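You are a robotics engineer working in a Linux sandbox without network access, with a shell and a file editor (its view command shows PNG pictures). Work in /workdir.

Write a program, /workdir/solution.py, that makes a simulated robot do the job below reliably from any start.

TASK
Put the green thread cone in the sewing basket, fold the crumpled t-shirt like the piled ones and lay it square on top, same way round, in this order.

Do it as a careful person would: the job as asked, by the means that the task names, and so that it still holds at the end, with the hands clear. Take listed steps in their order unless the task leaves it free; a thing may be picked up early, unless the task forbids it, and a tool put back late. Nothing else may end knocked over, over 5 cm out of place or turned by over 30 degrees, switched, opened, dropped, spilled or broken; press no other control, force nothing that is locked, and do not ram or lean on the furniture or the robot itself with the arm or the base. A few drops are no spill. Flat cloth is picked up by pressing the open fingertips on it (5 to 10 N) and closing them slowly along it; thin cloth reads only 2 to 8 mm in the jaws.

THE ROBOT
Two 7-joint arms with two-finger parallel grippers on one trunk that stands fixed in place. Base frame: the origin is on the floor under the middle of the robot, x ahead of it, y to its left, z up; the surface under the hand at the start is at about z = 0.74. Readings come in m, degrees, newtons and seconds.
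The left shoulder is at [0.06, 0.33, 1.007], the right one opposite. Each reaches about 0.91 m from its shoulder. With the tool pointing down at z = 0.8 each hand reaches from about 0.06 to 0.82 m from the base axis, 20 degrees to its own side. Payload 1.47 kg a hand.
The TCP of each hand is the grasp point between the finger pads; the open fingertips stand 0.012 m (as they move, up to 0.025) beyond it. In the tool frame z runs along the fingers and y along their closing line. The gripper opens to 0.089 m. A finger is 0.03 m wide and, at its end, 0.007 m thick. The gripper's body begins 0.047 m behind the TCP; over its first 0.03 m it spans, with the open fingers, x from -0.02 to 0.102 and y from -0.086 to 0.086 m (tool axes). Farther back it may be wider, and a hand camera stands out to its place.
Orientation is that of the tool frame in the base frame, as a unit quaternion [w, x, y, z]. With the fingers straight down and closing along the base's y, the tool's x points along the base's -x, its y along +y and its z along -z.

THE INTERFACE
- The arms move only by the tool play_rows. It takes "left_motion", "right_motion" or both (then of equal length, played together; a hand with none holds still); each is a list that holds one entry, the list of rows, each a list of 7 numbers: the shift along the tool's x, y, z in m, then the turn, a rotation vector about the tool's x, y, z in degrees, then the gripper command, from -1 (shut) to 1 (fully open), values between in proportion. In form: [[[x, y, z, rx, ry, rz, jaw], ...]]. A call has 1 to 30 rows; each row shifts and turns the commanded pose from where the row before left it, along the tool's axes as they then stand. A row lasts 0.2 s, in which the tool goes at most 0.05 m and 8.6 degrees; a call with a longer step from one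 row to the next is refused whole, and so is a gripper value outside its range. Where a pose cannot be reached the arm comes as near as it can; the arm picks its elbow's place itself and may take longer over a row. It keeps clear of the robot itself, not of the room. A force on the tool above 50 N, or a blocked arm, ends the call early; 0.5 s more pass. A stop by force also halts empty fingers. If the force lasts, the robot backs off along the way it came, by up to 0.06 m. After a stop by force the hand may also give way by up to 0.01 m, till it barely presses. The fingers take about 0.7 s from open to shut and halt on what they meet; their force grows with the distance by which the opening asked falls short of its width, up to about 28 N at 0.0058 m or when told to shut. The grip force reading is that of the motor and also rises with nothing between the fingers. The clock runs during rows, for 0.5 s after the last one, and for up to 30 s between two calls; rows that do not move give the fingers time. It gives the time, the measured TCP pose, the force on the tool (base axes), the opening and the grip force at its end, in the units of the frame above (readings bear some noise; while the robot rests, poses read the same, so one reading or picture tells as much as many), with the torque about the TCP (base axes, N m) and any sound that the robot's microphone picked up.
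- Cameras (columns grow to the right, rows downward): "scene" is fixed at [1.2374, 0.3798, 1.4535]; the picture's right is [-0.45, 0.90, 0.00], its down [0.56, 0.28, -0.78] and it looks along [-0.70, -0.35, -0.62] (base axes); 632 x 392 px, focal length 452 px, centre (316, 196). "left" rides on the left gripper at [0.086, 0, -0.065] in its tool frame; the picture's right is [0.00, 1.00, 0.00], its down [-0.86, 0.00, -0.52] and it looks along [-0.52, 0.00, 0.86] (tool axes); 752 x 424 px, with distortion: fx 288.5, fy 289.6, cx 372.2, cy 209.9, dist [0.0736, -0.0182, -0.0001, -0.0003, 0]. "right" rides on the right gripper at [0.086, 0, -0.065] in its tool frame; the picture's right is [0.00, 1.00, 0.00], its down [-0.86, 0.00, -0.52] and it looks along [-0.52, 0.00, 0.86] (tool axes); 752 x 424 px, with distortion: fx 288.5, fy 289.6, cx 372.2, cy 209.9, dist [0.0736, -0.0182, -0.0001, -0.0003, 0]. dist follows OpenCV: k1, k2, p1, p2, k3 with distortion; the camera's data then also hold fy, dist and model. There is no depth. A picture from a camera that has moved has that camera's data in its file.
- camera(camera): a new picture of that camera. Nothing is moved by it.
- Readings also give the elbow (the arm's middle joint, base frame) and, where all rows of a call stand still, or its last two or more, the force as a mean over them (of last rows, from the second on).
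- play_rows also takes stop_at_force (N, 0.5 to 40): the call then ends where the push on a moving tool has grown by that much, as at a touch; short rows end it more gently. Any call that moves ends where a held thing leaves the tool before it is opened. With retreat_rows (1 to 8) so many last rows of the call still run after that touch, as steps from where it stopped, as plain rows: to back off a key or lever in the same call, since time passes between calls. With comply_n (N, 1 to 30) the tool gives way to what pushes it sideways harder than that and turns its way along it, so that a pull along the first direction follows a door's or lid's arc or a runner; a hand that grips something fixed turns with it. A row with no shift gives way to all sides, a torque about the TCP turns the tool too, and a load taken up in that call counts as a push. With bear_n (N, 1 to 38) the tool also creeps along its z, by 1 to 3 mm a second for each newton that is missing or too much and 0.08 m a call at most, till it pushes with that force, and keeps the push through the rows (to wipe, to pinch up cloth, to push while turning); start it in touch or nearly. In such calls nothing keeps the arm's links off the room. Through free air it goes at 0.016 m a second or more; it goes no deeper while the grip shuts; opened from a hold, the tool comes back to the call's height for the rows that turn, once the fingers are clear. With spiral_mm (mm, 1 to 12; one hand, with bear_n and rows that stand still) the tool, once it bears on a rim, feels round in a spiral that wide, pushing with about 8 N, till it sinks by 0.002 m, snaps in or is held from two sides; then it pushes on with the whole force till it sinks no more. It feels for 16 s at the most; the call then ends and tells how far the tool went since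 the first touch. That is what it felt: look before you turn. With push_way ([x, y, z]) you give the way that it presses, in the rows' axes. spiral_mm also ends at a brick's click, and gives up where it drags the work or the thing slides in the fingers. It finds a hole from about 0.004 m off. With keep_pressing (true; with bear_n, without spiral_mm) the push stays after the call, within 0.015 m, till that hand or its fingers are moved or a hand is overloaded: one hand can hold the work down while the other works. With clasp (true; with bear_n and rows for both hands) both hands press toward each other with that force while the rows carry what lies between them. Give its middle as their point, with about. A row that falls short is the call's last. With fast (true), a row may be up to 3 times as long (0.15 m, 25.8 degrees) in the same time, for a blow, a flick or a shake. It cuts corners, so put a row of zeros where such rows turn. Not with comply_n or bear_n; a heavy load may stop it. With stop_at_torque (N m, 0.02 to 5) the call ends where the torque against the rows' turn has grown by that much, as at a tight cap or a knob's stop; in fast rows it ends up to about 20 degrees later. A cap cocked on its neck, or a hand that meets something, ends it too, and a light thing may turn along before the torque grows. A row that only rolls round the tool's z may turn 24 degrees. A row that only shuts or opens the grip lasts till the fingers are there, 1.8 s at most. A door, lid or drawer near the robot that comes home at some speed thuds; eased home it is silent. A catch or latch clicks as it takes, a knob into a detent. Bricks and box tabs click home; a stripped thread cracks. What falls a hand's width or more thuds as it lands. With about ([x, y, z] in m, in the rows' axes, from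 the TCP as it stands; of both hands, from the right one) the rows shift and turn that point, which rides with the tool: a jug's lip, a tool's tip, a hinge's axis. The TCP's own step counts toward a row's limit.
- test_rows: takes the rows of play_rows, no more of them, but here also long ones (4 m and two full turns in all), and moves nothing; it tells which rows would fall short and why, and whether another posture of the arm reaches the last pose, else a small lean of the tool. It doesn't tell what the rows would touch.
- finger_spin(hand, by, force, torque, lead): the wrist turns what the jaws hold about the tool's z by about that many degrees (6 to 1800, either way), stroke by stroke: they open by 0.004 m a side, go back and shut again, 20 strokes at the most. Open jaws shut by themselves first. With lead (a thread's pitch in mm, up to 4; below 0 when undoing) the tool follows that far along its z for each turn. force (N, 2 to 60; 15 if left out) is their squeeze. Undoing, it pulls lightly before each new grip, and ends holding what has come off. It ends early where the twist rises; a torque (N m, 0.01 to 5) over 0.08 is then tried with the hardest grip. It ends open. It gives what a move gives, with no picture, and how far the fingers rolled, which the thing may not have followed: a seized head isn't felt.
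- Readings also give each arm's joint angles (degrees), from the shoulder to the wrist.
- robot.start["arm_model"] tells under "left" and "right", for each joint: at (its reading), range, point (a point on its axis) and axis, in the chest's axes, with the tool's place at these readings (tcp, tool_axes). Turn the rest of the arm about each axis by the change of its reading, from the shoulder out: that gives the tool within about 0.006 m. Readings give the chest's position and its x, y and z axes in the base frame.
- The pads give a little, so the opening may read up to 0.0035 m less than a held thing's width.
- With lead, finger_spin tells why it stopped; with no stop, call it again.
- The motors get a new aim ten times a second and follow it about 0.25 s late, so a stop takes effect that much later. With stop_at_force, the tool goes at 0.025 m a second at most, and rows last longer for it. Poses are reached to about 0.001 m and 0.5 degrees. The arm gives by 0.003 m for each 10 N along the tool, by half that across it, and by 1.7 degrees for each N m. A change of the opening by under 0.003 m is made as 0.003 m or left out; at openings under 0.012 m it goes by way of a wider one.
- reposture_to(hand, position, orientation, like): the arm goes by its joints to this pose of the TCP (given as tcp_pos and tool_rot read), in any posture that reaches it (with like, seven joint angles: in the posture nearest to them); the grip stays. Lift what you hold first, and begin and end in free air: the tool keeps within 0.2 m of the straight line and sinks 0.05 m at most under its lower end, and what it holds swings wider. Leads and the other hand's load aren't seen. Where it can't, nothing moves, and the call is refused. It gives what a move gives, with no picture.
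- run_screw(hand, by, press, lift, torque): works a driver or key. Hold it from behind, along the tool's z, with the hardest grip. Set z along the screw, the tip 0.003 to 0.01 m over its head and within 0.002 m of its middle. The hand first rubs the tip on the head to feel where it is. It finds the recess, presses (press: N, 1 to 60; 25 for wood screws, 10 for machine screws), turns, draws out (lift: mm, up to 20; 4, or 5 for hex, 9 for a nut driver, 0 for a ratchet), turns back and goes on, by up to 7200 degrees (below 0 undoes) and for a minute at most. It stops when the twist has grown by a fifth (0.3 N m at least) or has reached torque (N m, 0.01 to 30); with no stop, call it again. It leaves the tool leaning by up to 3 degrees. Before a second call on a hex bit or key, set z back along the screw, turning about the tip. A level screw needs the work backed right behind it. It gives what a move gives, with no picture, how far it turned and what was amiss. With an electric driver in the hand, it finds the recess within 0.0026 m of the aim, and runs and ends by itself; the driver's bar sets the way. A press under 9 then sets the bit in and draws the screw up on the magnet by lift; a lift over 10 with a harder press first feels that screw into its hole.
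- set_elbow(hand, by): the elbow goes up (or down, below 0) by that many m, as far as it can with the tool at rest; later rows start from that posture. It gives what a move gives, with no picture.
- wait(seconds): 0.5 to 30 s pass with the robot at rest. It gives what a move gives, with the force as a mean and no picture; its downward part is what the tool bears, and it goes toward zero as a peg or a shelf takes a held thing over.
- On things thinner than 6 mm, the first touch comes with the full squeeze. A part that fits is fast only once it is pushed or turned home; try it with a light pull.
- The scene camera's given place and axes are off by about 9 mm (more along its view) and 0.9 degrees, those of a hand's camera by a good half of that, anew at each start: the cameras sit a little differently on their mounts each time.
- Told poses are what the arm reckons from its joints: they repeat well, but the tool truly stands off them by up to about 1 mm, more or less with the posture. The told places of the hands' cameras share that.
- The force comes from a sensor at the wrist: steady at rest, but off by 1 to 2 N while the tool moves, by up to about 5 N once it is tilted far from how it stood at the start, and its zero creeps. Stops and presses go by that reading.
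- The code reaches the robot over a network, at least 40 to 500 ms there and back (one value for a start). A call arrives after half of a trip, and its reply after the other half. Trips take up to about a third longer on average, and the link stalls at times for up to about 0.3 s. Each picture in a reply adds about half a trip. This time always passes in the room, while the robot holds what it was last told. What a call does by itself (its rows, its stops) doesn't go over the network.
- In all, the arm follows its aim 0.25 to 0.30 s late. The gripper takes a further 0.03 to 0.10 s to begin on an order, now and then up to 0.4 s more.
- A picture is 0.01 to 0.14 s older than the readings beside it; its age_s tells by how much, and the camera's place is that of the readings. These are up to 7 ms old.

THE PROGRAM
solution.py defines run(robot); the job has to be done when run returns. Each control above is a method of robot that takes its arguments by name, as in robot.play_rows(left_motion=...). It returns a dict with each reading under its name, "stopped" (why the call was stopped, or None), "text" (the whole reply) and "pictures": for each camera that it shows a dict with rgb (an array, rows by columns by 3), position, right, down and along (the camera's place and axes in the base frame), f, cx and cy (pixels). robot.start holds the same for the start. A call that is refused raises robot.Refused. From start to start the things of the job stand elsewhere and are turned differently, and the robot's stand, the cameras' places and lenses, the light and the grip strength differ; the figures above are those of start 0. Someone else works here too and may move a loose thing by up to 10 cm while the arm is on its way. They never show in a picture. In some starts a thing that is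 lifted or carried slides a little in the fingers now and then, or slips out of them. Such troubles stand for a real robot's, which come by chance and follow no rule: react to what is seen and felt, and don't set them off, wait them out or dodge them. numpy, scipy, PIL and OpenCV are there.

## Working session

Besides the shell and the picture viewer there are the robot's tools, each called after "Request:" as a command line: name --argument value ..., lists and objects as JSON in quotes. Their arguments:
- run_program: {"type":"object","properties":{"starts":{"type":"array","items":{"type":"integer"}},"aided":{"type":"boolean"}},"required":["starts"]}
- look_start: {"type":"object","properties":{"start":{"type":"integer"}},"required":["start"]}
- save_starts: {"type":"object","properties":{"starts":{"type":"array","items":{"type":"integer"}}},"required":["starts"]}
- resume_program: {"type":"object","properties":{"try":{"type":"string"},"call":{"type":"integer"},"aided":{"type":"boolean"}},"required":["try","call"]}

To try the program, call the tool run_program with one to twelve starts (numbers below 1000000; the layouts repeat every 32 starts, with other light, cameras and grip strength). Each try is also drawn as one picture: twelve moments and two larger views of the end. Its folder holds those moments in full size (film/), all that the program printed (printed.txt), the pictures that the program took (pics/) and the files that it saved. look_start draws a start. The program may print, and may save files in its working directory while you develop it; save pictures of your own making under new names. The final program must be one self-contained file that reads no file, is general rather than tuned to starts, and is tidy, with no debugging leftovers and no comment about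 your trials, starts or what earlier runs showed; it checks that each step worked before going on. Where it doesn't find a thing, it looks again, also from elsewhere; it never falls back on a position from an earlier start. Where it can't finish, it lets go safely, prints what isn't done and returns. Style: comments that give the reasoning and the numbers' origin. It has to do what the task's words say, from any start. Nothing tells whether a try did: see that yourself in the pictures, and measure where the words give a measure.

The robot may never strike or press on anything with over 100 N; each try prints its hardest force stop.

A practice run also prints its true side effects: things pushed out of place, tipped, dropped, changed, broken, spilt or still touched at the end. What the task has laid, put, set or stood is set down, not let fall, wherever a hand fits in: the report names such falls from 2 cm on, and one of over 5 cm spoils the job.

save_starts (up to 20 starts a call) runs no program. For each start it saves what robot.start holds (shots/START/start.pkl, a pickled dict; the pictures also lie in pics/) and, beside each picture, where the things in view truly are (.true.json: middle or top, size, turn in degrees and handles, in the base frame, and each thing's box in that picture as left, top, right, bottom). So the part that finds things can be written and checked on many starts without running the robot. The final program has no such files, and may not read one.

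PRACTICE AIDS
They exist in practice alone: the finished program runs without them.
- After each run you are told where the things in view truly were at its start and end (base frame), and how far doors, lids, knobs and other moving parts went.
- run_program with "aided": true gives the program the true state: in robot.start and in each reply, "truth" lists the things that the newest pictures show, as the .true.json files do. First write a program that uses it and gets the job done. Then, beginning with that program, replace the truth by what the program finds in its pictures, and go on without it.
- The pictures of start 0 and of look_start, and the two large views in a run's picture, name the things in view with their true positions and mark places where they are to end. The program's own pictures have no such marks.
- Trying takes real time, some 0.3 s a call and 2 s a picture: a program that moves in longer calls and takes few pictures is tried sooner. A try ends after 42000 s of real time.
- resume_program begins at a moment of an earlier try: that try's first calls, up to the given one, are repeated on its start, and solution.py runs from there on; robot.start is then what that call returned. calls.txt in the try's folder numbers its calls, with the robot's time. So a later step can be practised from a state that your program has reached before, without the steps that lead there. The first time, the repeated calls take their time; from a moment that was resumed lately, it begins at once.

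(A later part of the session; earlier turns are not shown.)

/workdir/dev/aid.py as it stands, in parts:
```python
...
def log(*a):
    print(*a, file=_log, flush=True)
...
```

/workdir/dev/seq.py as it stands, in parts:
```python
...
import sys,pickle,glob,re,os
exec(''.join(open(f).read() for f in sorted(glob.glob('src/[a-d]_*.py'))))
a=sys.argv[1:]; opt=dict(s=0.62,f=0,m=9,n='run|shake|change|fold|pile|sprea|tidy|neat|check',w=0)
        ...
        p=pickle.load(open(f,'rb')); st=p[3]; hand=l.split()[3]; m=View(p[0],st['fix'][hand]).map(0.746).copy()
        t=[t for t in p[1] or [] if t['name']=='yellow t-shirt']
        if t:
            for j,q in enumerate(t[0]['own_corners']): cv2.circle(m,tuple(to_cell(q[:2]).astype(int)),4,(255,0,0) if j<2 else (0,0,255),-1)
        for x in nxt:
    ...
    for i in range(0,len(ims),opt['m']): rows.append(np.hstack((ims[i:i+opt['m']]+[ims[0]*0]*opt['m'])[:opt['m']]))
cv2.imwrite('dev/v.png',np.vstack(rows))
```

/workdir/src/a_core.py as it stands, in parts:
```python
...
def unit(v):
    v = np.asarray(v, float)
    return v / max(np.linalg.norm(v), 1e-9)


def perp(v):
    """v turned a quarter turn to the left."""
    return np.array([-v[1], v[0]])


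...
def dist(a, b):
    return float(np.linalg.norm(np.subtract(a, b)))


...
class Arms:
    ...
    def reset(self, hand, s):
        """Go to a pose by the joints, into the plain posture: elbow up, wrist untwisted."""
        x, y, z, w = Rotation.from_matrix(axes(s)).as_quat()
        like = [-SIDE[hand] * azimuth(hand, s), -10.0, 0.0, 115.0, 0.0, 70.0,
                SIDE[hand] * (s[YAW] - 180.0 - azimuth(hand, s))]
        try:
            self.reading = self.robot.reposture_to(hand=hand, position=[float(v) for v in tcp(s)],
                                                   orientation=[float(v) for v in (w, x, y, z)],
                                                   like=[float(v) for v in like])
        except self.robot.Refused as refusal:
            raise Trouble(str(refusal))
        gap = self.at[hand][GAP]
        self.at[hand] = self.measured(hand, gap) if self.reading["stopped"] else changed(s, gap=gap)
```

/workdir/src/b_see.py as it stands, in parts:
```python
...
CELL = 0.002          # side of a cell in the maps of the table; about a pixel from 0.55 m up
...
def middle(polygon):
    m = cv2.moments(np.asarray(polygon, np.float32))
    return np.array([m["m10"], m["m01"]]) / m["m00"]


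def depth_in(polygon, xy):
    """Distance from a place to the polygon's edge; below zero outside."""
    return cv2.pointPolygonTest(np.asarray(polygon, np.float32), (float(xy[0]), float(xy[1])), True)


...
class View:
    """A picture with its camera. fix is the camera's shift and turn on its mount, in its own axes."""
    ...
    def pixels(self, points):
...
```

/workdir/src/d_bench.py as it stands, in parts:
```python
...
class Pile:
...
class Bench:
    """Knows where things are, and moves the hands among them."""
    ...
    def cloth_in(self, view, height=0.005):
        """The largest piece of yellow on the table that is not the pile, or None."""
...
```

```bash
cd /workdir; ls runs/011_start1 | head -80; cat runs/011_start1/calls.txt | sed -n 95,175p | cut -c1-160; grep -n "TROUBLE\|FIT\|TAKE" runs/011_start1/log.txt | cut -c1-250
```

```text
005_survey.pkl
008_survey.pkl
011_calibrate.pkl
014_calibrate.pkl
017_calibrate.pkl
020_calibrate.pkl
023_calibrate.pkl
026_calibrate.pkl
029_calibrate.pkl
032_calibrate.pkl
035_survey.pkl
038_run.pkl
041_find.pkl
044_find.pkl
047_carry.pkl
052_follow_basket.pkl
058_find.pkl
061_find.pkl
064_run.pkl
067_run.pkl
077_shake_out.pkl
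089_run.pkl
101_run.pkl
113_run.pkl
125_run.pkl
135_change_hands.pkl
147_run.pkl
159_run.pkl
171_run.pkl
calls.txt
film
film.png
log.txt
pics
printed.txt
solution.py
95 131.1 s play_rows
96 134.4 s play_rows
97 138.3 s play_rows
98 140.4 s play_rows
99 140.5 s test_rows
100 144.5 s play_rows
101 144.6 s camera
102 144.9 s test_rows
103 148.3 s play_rows
104 149.8 s play_rows
105 151.9 s play_rows
106 153.5 s play_rows
107 156.3 s play_rows
108 159.6 s play_rows
109 163.5 s play_rows
110 165.3 s play_rows
111 165.4 s test_rows
112 169.4 s play_rows
113 169.4 s camera
114 169.9 s test_rows
115 174.4 s play_rows
116 175.8 s play_rows
117 181.6 s play_rows
118 183.7 s play_rows
119 186.3 s play_rows
120 188.5 s play_rows
121 193.0 s play_rows
122 195.1 s play_rows
123 195.1 s test_rows
124 198.5 s play_rows
125 198.6 s camera
126 199.0 s test_rows
127 203.2 s play_rows
128 204.6 s play_rows
129 206.8 s play_rows
130 208.2 s play_rows
131 213.3 s play_rows
132 215.3 s play_rows
133 215.3 s test_rows
134 218.6 s play_rows
135 218.6 s camera
136 218.9 s test_rows
137 223.7 s play_rows
138 225.9 s play_rows
139 228.3 s play_rows
140 231.5 s play_rows
141 234.6 s play_rows
142 236.5 s play_rows
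143 240.7 s play_rows
144 242.9 s play_rows
145 243.0 s test_rows
146 246.4 s play_rows
147 246.4 s camera
148 246.8 s test_rows
149 250.8 s play_rows
150 252.2 s play_rows
151 257.8 s play_rows
152 259.2 s play_rows
153 263.0 s play_rows
154 265.0 s play_rows
155 269.4 s play_rows
156 271.2 s play_rows
157 271.3 s test_rows
158 274.7 s play_rows
159 274.7 s camera
160 275.1 s test_rows
161 279.1 s play_rows
162 280.5 s play_rows
163 282.1 s play_rows
164 283.5 s play_rows
165 287.5 s play_rows
166 289.1 s play_rows
167 294.1 s play_rows
168 296.1 s play_rows
169 296.1 s test_rows
170 299.7 s play_rows
171 299.8 s camera
172 300.1 s test_rows
173 303.1 s play_rows
174 303.1 s test_rows
175 305.9 s play_rows
52:   FIT score 0.24 matched 0.26 out 0.0000 area 0.031 angle 166 face_up None [ 0.707 -0.119]
72:   FIT score 0.41 matched 0.43 out 0.0000 area 0.059 angle 161 face_up None [ 0.557 -0.164]
76:   TAKE corners True [array([0.358, 0.144]), array([ 0.537, -0.197])]
85:   FIT score 0.54 matched 0.42 out 0.0000 area 0.081 angle 45 face_up True [ 0.277 -0.15 ]
89:   TAKE corners True [array([0.354, 0.209]), array([ 0.645, -0.115])]
98:   FIT score 0.74 matched 0.78 out 0.0006 area 0.103 angle -177 face_up None [0.646 0.009]
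102:   TAKE hem True [array([ 0.654, -0.132]), array([0.627, 0.153])]
111:   FIT score 0.84 matched 0.78 out 0.0060 area 0.132 angle -0 face_up True [0.322 0.003]
115:   TAKE hem False [array([0.327, 0.156]), array([ 0.329, -0.153])]
124:   TAKE hem True [array([ 0.63 , -0.157]), array([ 0.33 , -0.112])]
133:   FIT score 0.92 matched 0.94 out 0.0001 area 0.121 angle 0 face_up None [ 0.342 -0.002]
137:   TAKE hem True [array([0.351, 0.161]), array([ 0.35 , -0.161])]
146:   FIT score 1.04 matched 1.17 out 0.0004 area 0.126 angle -1 face_up False [0.327 0.01 ]
150:   TAKE hem True [array([0.346, 0.17 ]), array([ 0.334, -0.153])]
158:   FIT score 0.91 matched 1.02 out 0.0008 area 0.129 angle 4 face_up False [ 0.313 -0.003]
167:   TROUBLE an arm fell short of its goal move release fold_over
170:   TROUBLE an arm fell short of its goal move let_go run
```

```bash
cd /workdir; cat > dev/mp.py <<'EOF'
# usage: mp.py cols scale pkls... : maps (x up, y left) around the work centre, with true corners
import sys,pickle,glob,re,os
exec(''.join(open(f).read() for f in sorted(glob.glob('src/[a-d]_*.py'))))
cols=int(sys.argv[1]); sc=float(sys.argv[2]); ims=[]
z=float(os.environ.get('Z',0.746)); H=int(os.environ.get('H',130)); W=int(os.environ.get('W',140))
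for f in sys.argv[3:]:
    p=pickle.load(open(f,'rb')); st=p[3]
    hand='right' if dist(p[0]['position'],st['at']['right'][:3])<dist(p[0]['position'],st['at']['left'][:3]) else 'left'
    v=View(p[0],st['fix'][hand]); t=[t for t in p[1] or [] if t['name']=='yellow t-shirt']
    cen=np.array(st['centre'])
    if os.environ.get('C')=='shirt' and t: cen=np.array(t[0]['centre'][:2])
    if os.environ.get('C')=='pile': cen=st['pile']['centre']
    cell=CELL/sc
    r,c=np.mgrid[:int(2*H*sc),:int(2*W*sc)]
    pts=np.stack([cen[0]+H*CELL-r*cell,cen[1]+W*CELL-c*cell,np.full(r.shape,z)],-1)
    m=cv2.remap(np.ascontiguousarray(p[0]['rgb']),v.pixels(pts).astype(np.float32),None,cv2.INTER_CUBIC)[:,:,::-1].copy()
    px=lambda q:(int((cen[1]+W*CELL-q[1])/cell),int((cen[0]+H*CELL-q[0])/cell))
    if t:
        for j,q in enumerate(t[0]['own_corners']): cv2.circle(m,px(q),3,(0,0,255) if j<2 else (255,0,0),-1)
    for k in range(-8,9):
        x=round(cen[0]*20+k)/20; y=round(cen[1]*20+k)/20
        cv2.putText(m,'-%.2f'%x,(0,px((x,0))[1]+3),0,0.3,(0,0,0),1); k%2 or cv2.putText(m,'|%.2f'%y,(px((0,y))[0]-1,m.shape[0]-3),0,0.3,(0,0,0),1)
    cv2.putText(m,f.replace('runs/','')[:-4],(40,12),0,0.42,(0,0,0),1,cv2.LINE_AA); ims.append(m)
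while len(ims)%cols: ims.append(ims[0]*0)
cv2.imwrite('dev/v.png',np.vstack([np.hstack(ims[i:i+cols]) for i in range(0,len(ims),cols)]))
EOF
ls runs/011_start3/*.pkl runs/011_start4/*.pkl runs/011_start16/*.pkl runs/011_start0/*.pkl runs/011_start21/*.pkl | grep run.pkl | tr '\n' ' ' | sed 's#runs/011_##g'
python3 dev/mp.py 3 1.7 runs/011_start1/{125,147,159}_run.pkl runs/011_start3/124_run.pkl runs/011_start1/113_run.pkl runs/011_start1/171_run.pkl; sed -n 159,172p runs/011_start1/log.txt | cut -c1-330
```

```text
start0/041_run.pkl start0/096_run.pkl start0/099_run.pkl start0/132_run.pkl start0/144_run.pkl start0/156_run.pkl start0/168_run.pkl start0/190_run.pkl start0/202_run.pkl start16/038_run.pkl start16/067_run.pkl start16/070_run.pkl start16/091_run.pkl start16/124_run.pkl start16/136_run.pkl start16/148_run.pkl start16/160_run.pkl start16/172_run.pkl start16/194_run.pkl start21/038_run.pkl start21/080_run.pkl start21/083_run.pkl start21/116_run.pkl start21/128_run.pkl start21/140_run.pkl start21/161_run.pkl start21/176_run.pkl start21/188_run.pkl start3/038_run.pkl start3/064_run.pkl start3/067_run.pkl start3/100_run.pkl start3/112_run.pkl start3/124_run.pkl start3/136_run.pkl start3/148_run.pkl start3/160_run.pkl start3/172_run.pkl start4/038_run.pkl start4/064_run.pkl start4/067_run.pkl start4/086_run.pkl start4/108_run.pkl start4/120_run.pkl start4/132_run.pkl start4/144_run.pkl start4/156_run.pkl start4/168_run.pkl 173 play fold_over:1259 t=303.1 r=2 r[ 0.422 -0.368  1.064] F[-0.3 -0.2 -0.1] w0.0888 j[ 34 -27 -31 123 -14  81  32]
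175 play pinch:768 t=305.9 r=2 l[0.537 0.193 0.786] F[-0.4  0.2  0.4] w0.0405 j[ 136  -45 -114  119  -54   53   56]
176 play press:760 t=307.3 r=14 l[0.537 0.193 0.767] F[-0.6  0.   2. ] w0.0405 j[ 137  -47 -117  119  -56   52   57]
177 play pinch:776 t=308.9 r=33 l[0.539 0.175 0.767] F[0.  0.7 2.7] w0.0039 j[ 140  -48 -117  117  -56   52   59]
178 play fold_over:1273 t=311.9 r=62 l[0.548 0.031 0.787] F[-0.6 -0.7  1.5] w0.0037 j[175 -85 -90  78 -92 114  76] 
   !! left hand out of reach, approached as far as the arm can: row 12 (row 12: joint 1 at its end (1 is at the shoulder); short by 0.006 m and 1.0 degrees)
179 play release:787 t=313.3 r=25 l[0.548 0.031 0.789] F[-0.3 -0.4  1.8] w0.0297 j[175 -84 -91  78 -90 113  75] 
   !! left hand out of reach, approached as far as the arm can: row 2 (row 2: joint 1 at its end (1 is at the shoulder); short by 0.023 m and 0.0 degrees)
   TROUBLE an arm fell short of its goal move release fold_over
180 play let_go:802 t=314.9 r=18 l[0.549 0.034 0.82 ] F[-0.1 -0.2  1.9] w0.0497 j[175 -79 -93  77 -85 113  75] 
   !! left hand out of reach, approached as far as the arm can: row 3 (row 3: joint 1 at its end (1 is at the shoulder); short by 0.011 m and 0.0 degrees)
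   TROUBLE an arm fell short of its goal move let_go run
181 play let_go:802 t=316.1 r=1 r[ 0.422 -0.368  1.064] F[-0.2  0.2  0. ] w0.0888 j[ 34 -27 -31 123 -14  81  32]
182 repo let_go:803 t=317.6 r=1 r[ 0.421 -0.365  1.065] F[-0.3 -0.1  0.2] w0.0888 j[ -5 -23   0 123   0  80  20]
```

View /workdir/dev/v.png

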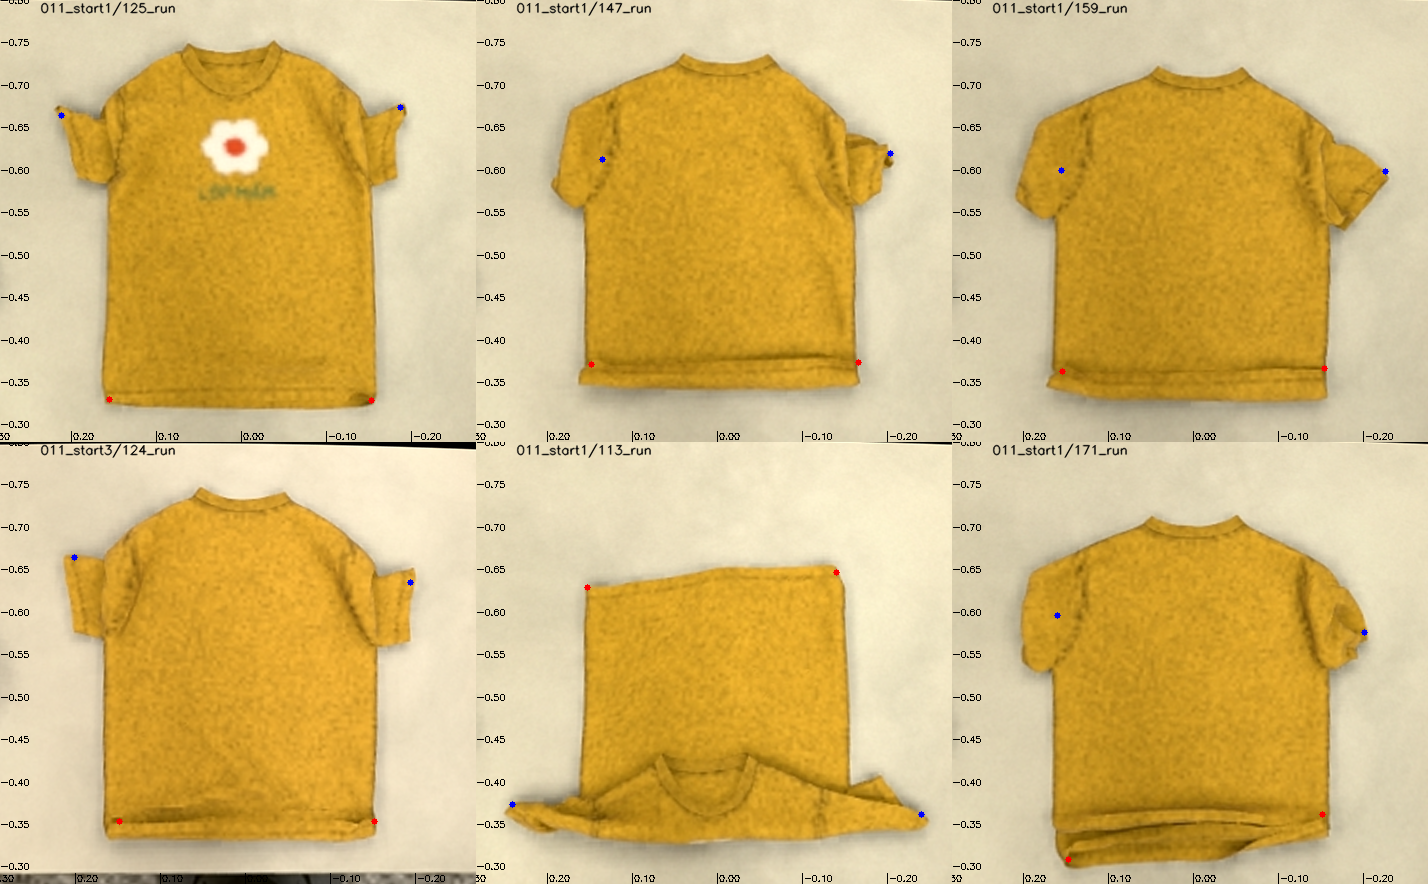

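```bash
cd /workdir; python3 - <<'EOF'
import pickle,re,glob
st=pickle.load(open('shots/0/start.pkl','rb'))
for h in ('left','right'):
    print([j['range'] for j in st['arm_model'][h]['joints']] if 'joints' in st['arm_model'][h] else st['arm_model'][h])
p=pickle.load(open('runs/011_start3/124_run.pkl','rb'))
for t in p[1]: print(t)
for l in open('runs/011_start1/log.txt'):
    m=re.match(r'(\d+) (\w+) (\w+):',l)
    if m and int(m[1])>=100:
        js=re.findall(r' ([lr])\[([^\]]*)\] F\S*[^j]*j\[([^\]]*)\]',l)
        if js and m[3] not in('press','release'): print(m[1],m[3],*[h+' '+' '.join(j.split()[:3]+j.split()[4:5]+j.split()[6:]) +' |' for h,p,j in js])
EOF
grep -h "out of reach" runs/011_start*/log.txt | sed 's/row [0-9]*//g; s/short by.*//' | cut -c1-150 | sort | uniq -c | sort -rn | head; python3 dev/seq.py 011 7 10 13 22 26 -m 7 -s 0.68
```

```text
{'at': [38.45, -17.36, -15.25, 127.5, -4.77, 69.4, -154.43], 'range': [[-175.0, 175.0], [-116.0, 118.0], [-175.0, 175.0], [-3.0, 181.0], [-175.0, 175.0], [-95.0, 178.0], [-175.0, 175.0]], 'point': [[0.06, 0.33, 0.0], [0.06, 0.33, 0.0], [-0.0084, 0.3844, 0.2797], [0.038, 0.3651, 0.2948], [0.3545, 0.2209, 0.2462], [0.3545, 0.2209, 0.2462], [0.423, 0.1881, 0.1492]], 'axis': [[0.0, 0.0, -1.0], [0.6219, 0.7831, 0.0], [0.2336, -0.1855, -0.9545], [0.4033, 0.9117, -0.0785], [-0.8441, 0.4038, 0.3527], [0.4313, 0.9022, -0.0006], [0.001, 0.0002, 1.0]], 'slides': [False, False, False, False, False, False, False], 'tcp': [0.4228, 0.1881, -0.0006], 'tool_axes': [[-1.0, -0.0004, 0.001], [-0.0004, 1.0, -0.0002], [-0.001, -0.0002, -1.0]]}
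{'at': [-43.26, -14.83, -3.13, 124.41, -0.83, 70.41, 134.03], 'range': [[-175.0, 175.0], [-116.0, 118.0], [-175.0, 175.0], [-3.0, 181.0], [-175.0, 175.0], [-95.0, 178.0], [-175.0, 175.0]], 'point': [[0.06, -0.33, 0.0], [0.06, -0.33, 0.0], [0.0054, -0.2786, 0.2832], [0.0403, -0.3154, 0.2967], [0.2817, -0.567, 0.2548], [0.2817, -0.567, 0.2548], [0.3345, -0.6216, 0.1578]], 'axis': [[0.0, 0.0, 1.0], [0.6853, 0.7283, 0.0], [-0.1864, 0.1754, 0.9667], [0.7227, 0.691, 0.014], [0.6545, -0.6776, -0.3354], [0.7194, 0.6946, 0.0004], [0.0001, 0.0004, -1.0]], 'slides': [False, False, False, False, False, False, False], 'tcp': [0.3345, -0.6216, 0.008], 'tool_axes': [[-1.0, 0.0007, -0.0001], [0.0007, 1.0, 0.0004], [0.0001, 0.0004, -1.0]]}
{'name': 'green thread cone', 'centre': [0.497, 0.407, 0.787], 'size': [0.048, 0.048, 0.086], 'yaw': 136.0, 'tilt': 0, 'foot_top_z': [0.744, 0.83]}
{'name': 'tee basket', 'top': [0.5, 0.402, 0.744], 'size': [0.132, 0.172], 'yaw': -120.0}
{'name': 'yellow t-shirt', 'centre': [0.536, 0.006, 0.746], 'corners': [[0.667, 0.21, 0.749], [0.336, 0.158, 0.757], [0.341, -0.152, 0.751], [0.652, -0.199, 0.743]], 'top_z': 0.772, 'own_corners': [[0.354, -0.152, 0.752], [0.354, 0.148, 0.752], [0.664, 0.201, 0.741], [0.635, -0.194, 0.741]], 'lies_open': 0.85, 'neck': [0.734, 0.005, 0.742]}
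{'name': 'sewing basket', 'centre': [0.5, 0.402, 0.765], 'size': [0.14, 0.18, 0.05], 'yaw': -120.0, 'tilt': 0, 'foot_top_z': [0.74, 0.79]}
100 go_alone l -5 -22 -2 -1 19 | r 31 3 15 -14 43 |
103 pinch l 19 -6 7 2 -23 | r 22 40 0 0 70 |
105 pinch l 19 -2 8 1 -23 | r 22 42 0 0 71 |
106 lift l 20 -20 7 3 -24 | r 23 30 0 0 72 |
107 lay l 14 24 -2 1 -80 | r 20 25 -9 3 104 |
108 lay l 10 22 -3 2 -85 | r 15 22 -10 5 98 |
109 lay l 12 -9 6 -11 -64 | r 16 -9 4 -16 126 |
112 go_alone l -15 -23 6 2 16 | r 41 2 4 -13 42 |
115 pinch l 2 36 20 -16 125 | r 29 40 -11 10 98 |
117 pinch l 3 38 19 -17 125 | r 29 42 -11 10 98 |
118 lift l 3 28 21 -11 123 | r 30 32 -12 7 101 |
119 lay l 0 32 23 -6 108 | r 22 28 -12 17 98 |
120 lay l -3 30 23 -4 106 | r 20 26 -12 18 95 |
121 lay l -30 -8 62 -33 156 | r -13 -5 45 -47 166 |
124 go_alone l 20 -25 -22 -9 26 | r 33 2 12 -14 42 |
127 pinch l 17 -2 16 1 123 | r 20 -2 14 1 123 |
129 pinch l 17 2 16 -1 124 | r 20 2 14 -1 125 |
130 lift l 19 -19 16 7 120 | r 24 -18 11 4 122 |
131 change_hands l 26 23 28 -40 169 | r 12 48 9 -1 29 |
134 go_alone l 10 -24 -14 -6 23 | r 27 2 20 -14 43 |
137 pinch l 38 60 6 -12 38 | r 17 0 21 -22 67 |
139 pinch l 38 62 5 -13 39 | r 17 4 20 -31 74 |
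140 lift l 28 30 2 12 79 | r 28 -23 -16 2 -42 |
141 lay l 17 30 -8 14 98 | r 23 31 -17 21 -82 |
142 lay l 16 28 -7 16 96 | r 22 30 -17 21 -84 |
143 lay l 18 -3 11 -55 171 | r 28 -3 0 -65 4 |
146 go_alone l 48 -33 -41 -21 39 | r 35 2 11 -14 43 |
149 pinch l 43 0 -12 0 122 | r 22 0 9 -1 122 |
151 pinch l 43 4 -11 2 120 | r 22 4 9 -2 123 |
152 lift l 47 -15 -13 -5 127 | r 23 -16 10 3 121 |
153 lay l 29 31 -22 13 100 | r 14 28 4 -4 109 |
154 lay l 28 29 -22 14 98 | r 12 26 4 -3 107 |
155 lay l 33 -3 -5 -52 168 | r 3 -4 26 -53 171 |
158 go_alone l 60 -40 -48 -29 45 | r 41 2 5 -14 42 |
161 pinch l 57 -1 -26 -2 120 | r 28 -1 6 0 125 |
163 pinch l 57 3 -26 2 117 | r 28 2 6 -1 126 |
164 lift l 59 -19 -27 -11 129 | r 32 -17 3 1 126 |
165 lay l 36 32 -35 21 96 | r 19 28 -4 1 106 |
166 lay l 34 31 -35 22 94 | r 17 26 -4 2 104 |
167 lay l 51 -4 -24 -53 168 | r 13 -4 16 -54 172 |
170 go_alone l 70 -48 -51 -36 53 | r 50 2 -6 -13 42 |
173 fold_over r 34 -27 -31 -14 32 |
175 pinch l 136 -45 -114 -54 56 |
177 pinch l 140 -48 -117 -56 59 |
178 fold_over l 175 -85 -90 -92 76 |
180 let_go l 175 -79 -93 -85 75 |
181 let_go r 34 -27 -31 -14 32 |
182 let_go r -5 -23 0 0 20 |
      8    !! left hand out of reach, approached as far as the arm can:  (: joint 1 at its end (1 is at the shoulder); 
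      2    !! right hand out of reach, approached as far as the arm can:  (: joint 1 at its end (1 is at the shoulder); 
      1    !! left hand out of reach, approached as far as the arm can:  (: joint 2, 7 at its end (1 is at the shoulder); 
```

View /workdir/dev/v.png

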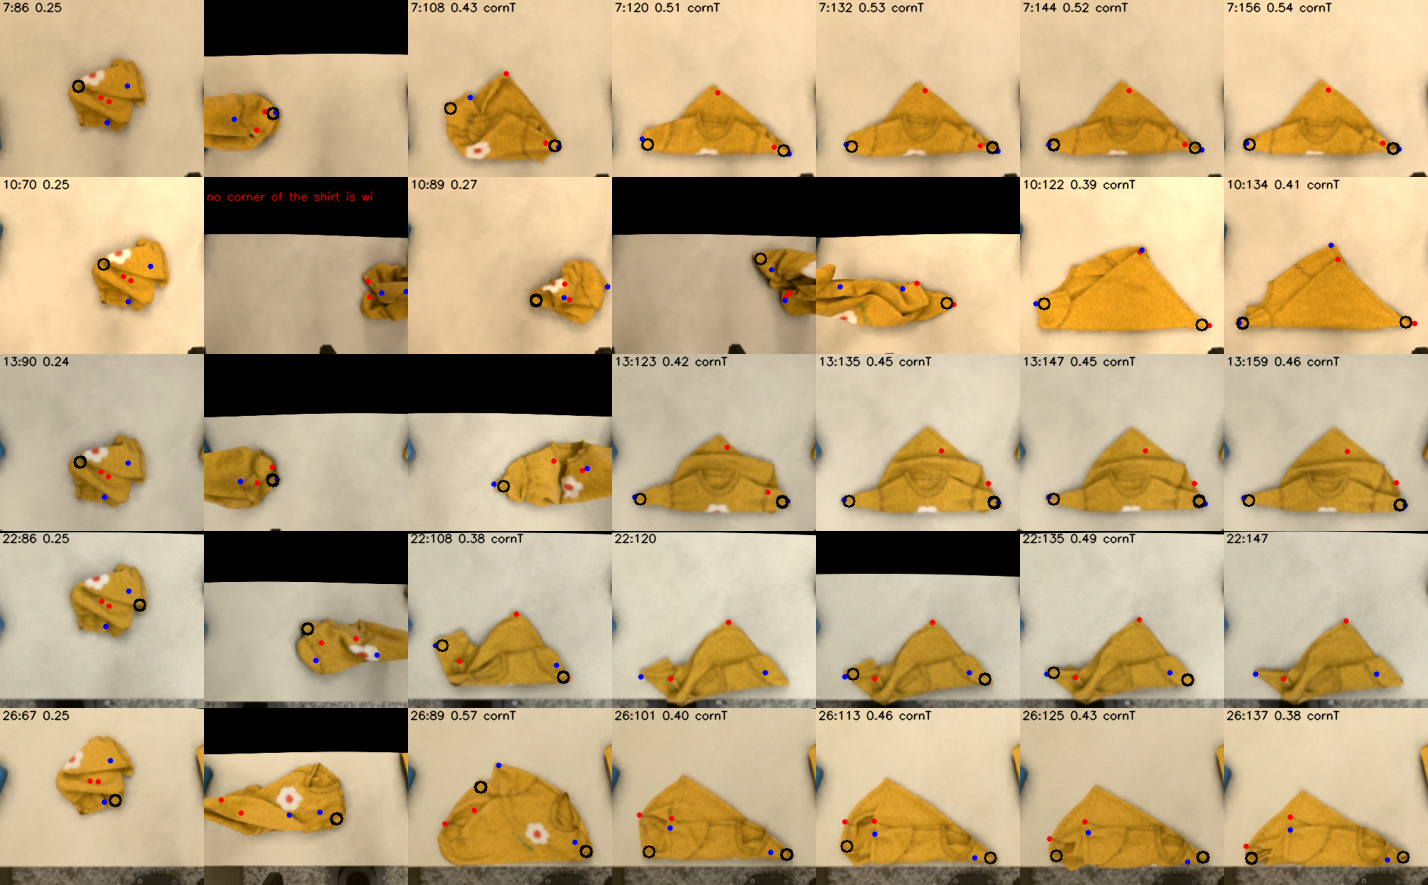

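```bash
cd /workdir; python3 - <<'EOF'
import pickle,re,glob,numpy as np
for n in (1,7,10,13,4,27,16,3,22,26,0,21):
    L=open(f'runs/011_start{n}/log.txt').read().splitlines(); last=None; out=[]
    for i,l in enumerate(L):
        m=re.match(r'(\d+) came',l)
        if m: last=glob.glob(f'runs/011_start{n}/%03d_*.pkl'%int(m[1]))[0]
        if re.match(r'\d+ play pinch:776',l):
            t=[t for t in pickle.load(open(last,'rb'))[1] if t['name']=='yellow t-shirt']
            if not t: continue
            C=np.array(t[0]['own_corners']+[t[0]['neck']])[:,:2]; s=[]
            for h,v,w in re.findall(r' ([lr])\[([^\]]*)\] F\[[^\]]*\] w([\d.]+)',l):
                p=np.array(v.split(),float)[:2]; d=np.linalg.norm(C-p,axis=1)
                s.append(''.join('HHSSN'[k] for k in range(5) if d[k]<0.05)+'%.1f'%(float(w)*1000))
            out.append(l.split()[0]+':'+'/'.join(s))
    print(n,*out)
EOF
python3 dev/seq.py 011 3 4 0 21 16 -m 7 -s 0.68
```

```text
1 73:N6.0 81:S3.7 93:S3.9/H4.4 105:S3.2/S3.9 117:H3.7/H4.4 129:H3.7/H3.7 139:H4.8/H4.8 151:H5.3/H6.4 163:H5.3/H7.6 177:3.9
7 92:7.3 100:HS6.4 112:4.8/HS6.4 124:S7.3/HS5.3 136:S8.1/HS4.8 148:S8.1/HS5.3 160:S8.4/HS4.5 172:S6.4/HS4.8 184:S5.9/HS4.8
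10 76:6.1 95:8.4 103:S3.6 114:H4.0 126:S4.4/H4.4 138:S4.0/H4.0 150:S4.0/H4.4 162:S6.8/H4.4 174:S6.1/H4.4 186:S6.8/H4.4
13 96:7.5 104:HHS6.5 115:S3.9 127:S3.9/HS6.0 139:S4.4/S6.0 151:S4.7/S6.0 163:S4.7/S5.2 175:S4.4/S4.4 187:S4.7/S3.9 199:S4.4/S4.4
4 73:6.5 92:S5.3 100:S6.7 112:H3.6/S5.3 124:H4.3/S5.5 136:H4.8/S6.7 148:H3.6/S3.6 160:H3.6/H4.3 172:H4.3/H4.3
27 86:6.8 107:N4.8 115:H4.1 127:4.1/H5.1 139:4.4/H4.1 151:S4.4/S3.7 163:H3.7/H3.7 175:H4.8/H4.8 189:S4.1/S4.1
16 76:6.7 97:N4.9 105:S4.1 116:S6.5 128:H4.1/H4.9 140:H3.2/S4.1 152:S4.3/S4.9 164:H4.1/H4.3 176:H4.1/H4.3 186:H4.1/H4.1 198:H5.1/H5.1
3 73:S4.0 81:HS4.0 92:S3.5 104:S4.7/S3.5 116:H4.5/H5.3 128:H4.0/H4.7 140:H4.0/H4.5 152:3.2/H3.5 164:S4.5/H3.5 176:S4.5/H4.7
22 92:6.0 100:8.0 112:S3.7/S7.6 127:S3.9/S7.6 139:S4.4/7.6 154:S4.4/8.0 166:S4.8/7.6 181:S4.8/7.6 196:S4.8/7.6
26 73:S2.8 81:4.3 93:4.1/S6.9 105:3.6/S5.6 117:3.6/S5.6 129:3.6/S5.2 141:H3.6/S5.2 153:H6.0/5.2 165:H5.2/5.2
0 105:S2.7 113:N3.2 124:HH3.6 136:S4.0/H2.7 148:S5.2/S4.0 160:H4.4/H4.8 172:H3.6/H6.0 182:H4.8/H3.6 194:H4.0/H4.8 208:S3.6
21 89:S3.6 97:N6.0 108:H4.8 120:H3.6/S4.0 132:H4.0/S6.0 153:S3.6/S4.4 165:H4.8/H4.8 180:H4.0/H4.8 194:H3.6
```

View /workdir/dev/v.png

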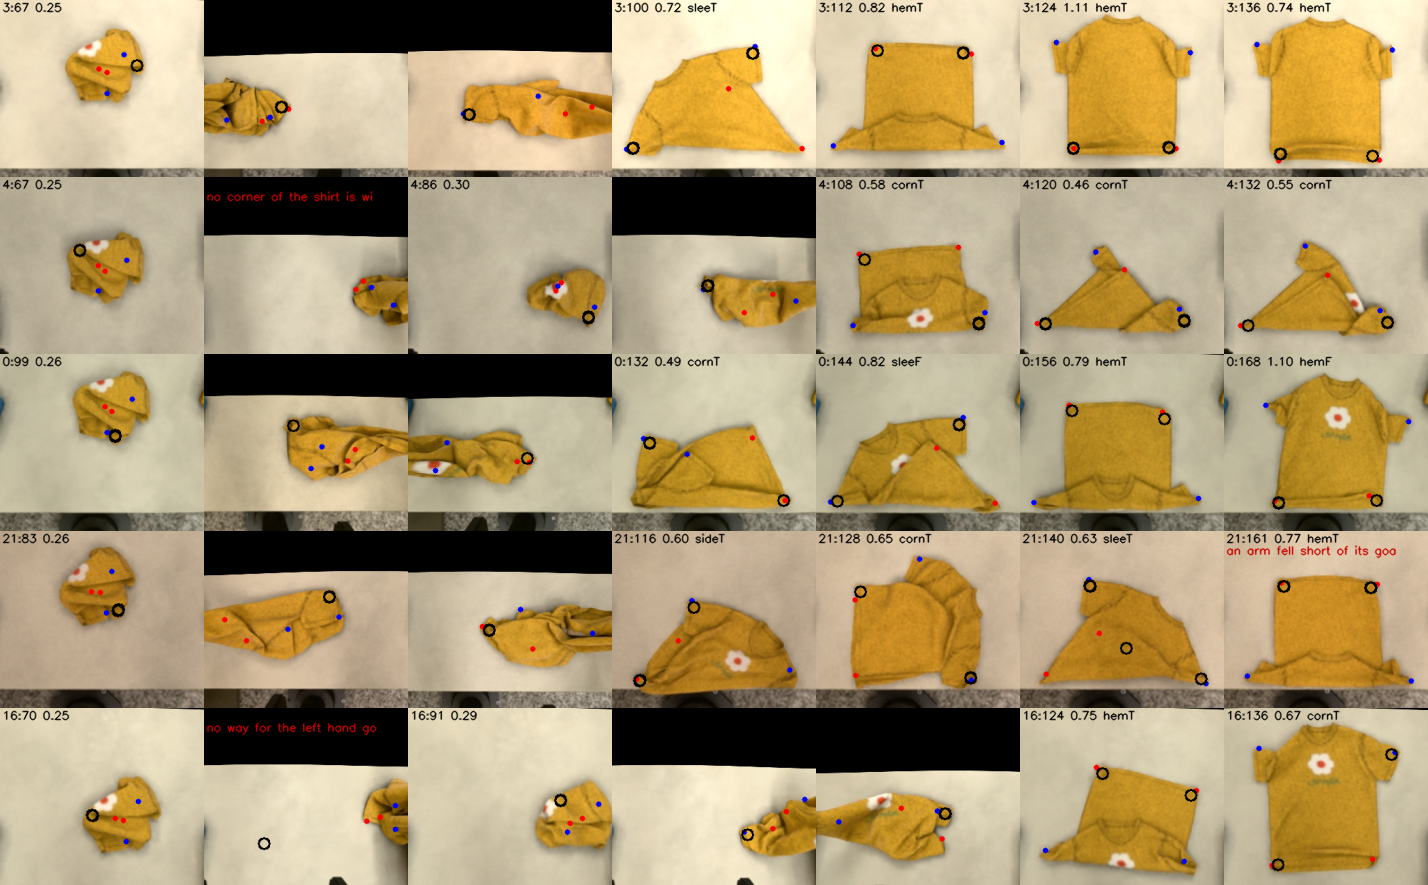

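```bash
cd /workdir; cat > dev/h1.py <<'EOF'
import pickle,re,glob,numpy as np
exec(''.join(open(f).read() for f in sorted(glob.glob('src/[a-d]_*.py'))))
def cloth_of(f):
    p=pickle.load(open(f,'rb')); st=p[3]; b=Bench.__new__(Bench); b.__dict__.update(st); P=st['pile']; b.pile=Pile(P['centre'],P['up'],P['length'],P['width'],P['dot'])
    t=[t for t in p[1] if t['name']=='yellow t-shirt'][0]
    return b.cloth_in(View(p[0],st['fix']['right'])),t,b
if __name__=='__main__':
  for n in (1,4,27,16,3,0,21):
    L=open(f'runs/011_start{n}/log.txt').read().splitlines(); last=None; pend=None
    for i,l in enumerate(L):
        m=re.match(r'(\d+) came',l)
        if m and 'right' in l and ('run' in l or 'change' in l):
            last=glob.glob(f'runs/011_start{n}/%03d_*.pkl'%int(m[1]))[0]
            if pend and 'run' in l:
                c,t,b=cloth_of(last); C=np.array(t['own_corners'])
                print(n,m[1],pend,'-> flop',[round(depth_in(c.outline,q[:2]),3) for q in C[:2]],C[:2,2],'len %.3f'%np.ptp(c.outline[:,0])); pend=None
        if re.match(r'\d+ play press',l) and 'TAKE hem' in L[i+2]:
            c,t,b=cloth_of(last); C=np.array(t['own_corners'])[:,:2]; s=[]
            up=unit(perp(C[0]-C[1])); up*=np.sign(up@(middle(c.outline)-C[0]))
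            for h,v,w in re.findall(r' ([lr])\[([^\]]*)\] F\[[^\]]*\] w([\d.]+)',L[i+1]):
                p=np.array(v.split(),float)[:2]; k=np.argmin(np.linalg.norm(C[:2]-p,axis=1))
                s.append('%s up%.3f in%.3f w%s'%(h,(p-C[k])@up,(p-C[k])@unit(C[1-k]-C[k]),w))
            pend='far' if up[0]<-0.5 else 'near' if up[0]>0.5 else 'side', s,[x.split()[-1] for x in re.findall(r'j\[([^\]]*)\]',L[i+1])]
EOF
python3 dev/h1.py; H=125 W=135 python3 dev/mp.py 3 1.7 runs/011_start16/{136,172}_run.pkl runs/011_start0/{168,190}_run.pkl runs/011_start4/168_run.pkl runs/011_start21/176_run.pkl
```

```text
1 125 ('far', ['l up0.019 in0.014 w0.0037', 'r up0.012 in0.017 w0.0044'], ['125', '98']) -> flop [0.003, 0.001] [0.757 0.758] len 0.430
1 147 ('side', ['l up0.017 in0.009 w0.0048', 'r up0.011 in0.024 w0.0048'], ['39', '74']) -> flop [-0.003, 0.007] [0.75  0.747] len 0.394
1 159 ('near', ['l up-0.006 in0.007 w0.0053', 'r up-0.007 in0.017 w0.0064'], ['120', '123']) -> flop [-0.0, 0.011] [0.748 0.753] len 0.392
1 171 ('near', ['l up-0.001 in0.004 w0.0053', 'r up-0.014 in0.016 w0.0076'], ['117', '126']) -> flop [0.007, 0.006] [0.762 0.757] len 0.412
4 168 ('side', ['l up0.018 in0.011 w0.0036', 'r up0.019 in0.014 w0.0043'], ['16', '60']) -> flop [-0.003, 0.003] [0.742 0.742] len 0.422
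27 171 ('far', ['l up0.015 in0.021 w0.0037', 'r up0.018 in0.019 w0.0037'], ['99', '99']) -> flop [0.001, 0.001] [0.758 0.76 ] len 0.414
27 185 ('near', ['l up0.004 in0.014 w0.0048', 'r up0.009 in0.014 w0.0048'], ['87', '0']) -> flop [0.045, 0.033] [0.762 0.772] len 0.206
16 136 ('far', ['l up0.014 in0.021 w0.0041', 'r up0.016 in0.013 w0.0049'], ['109', '121']) -> flop [-0.0, 0.014] [0.764 0.757] len 0.438
16 172 ('far', ['l up0.019 in0.009 w0.0041', 'r up0.013 in0.008 w0.0043'], ['94', '100']) -> flop [0.011, 0.02] [0.758 0.751] len 0.420
16 194 ('side', ['l up0.018 in0.011 w0.0041', 'r up0.020 in0.006 w0.0041'], ['3', '33']) -> flop [0.007, 0.021] [0.758 0.764] len 0.410
3 124 ('far', ['l up0.005 in0.006 w0.0045', 'r up-0.002 in0.024 w0.0053'], ['105', '115']) -> flop [-0.0, 0.018] [0.752 0.752] len 0.414
3 136 ('near', ['l up0.001 in-0.002 w0.0040', 'r up0.003 in0.022 w0.0047'], ['122', '125']) -> flop [-0.004, 0.002] [0.747 0.75 ] len 0.428
3 148 ('near', ['l up0.018 in0.005 w0.0040', 'r up0.012 in0.021 w0.0045'], ['124', '128']) -> flop [-0.002, 0.006] [0.744 0.751] len 0.430
0 168 ('far', ['l up0.015 in0.009 w0.0044', 'r up0.020 in-0.006 w0.0048'], ['89', '113']) -> flop [0.002, 0.036] [0.753 0.746] len 0.396
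0 190 ('side', ['l up-0.010 in-0.014 w0.0048', 'r up-0.000 in0.011 w0.0036'], ['47', '42']) -> flop [0.006, 0.007] [0.737 0.749] len 0.396
0 202 ('near', ['l up0.015 in0.007 w0.0040', 'r up0.013 in0.011 w0.0048'], ['80', '116']) -> flop [0.005, 0.005] [0.743 0.746] len 0.412
21 176 ('far', ['l up0.009 in0.008 w0.0048', 'r up0.010 in0.019 w0.0048'], ['133', '111']) -> flop [0.01, 0.018] [0.752 0.757] len 0.414
21 188 ('near', ['l up0.001 in-0.001 w0.0040', 'r up-0.014 in0.010 w0.0048'], ['137', '111']) -> flop [0.009, 0.011] [0.756 0.748] len 0.430
```

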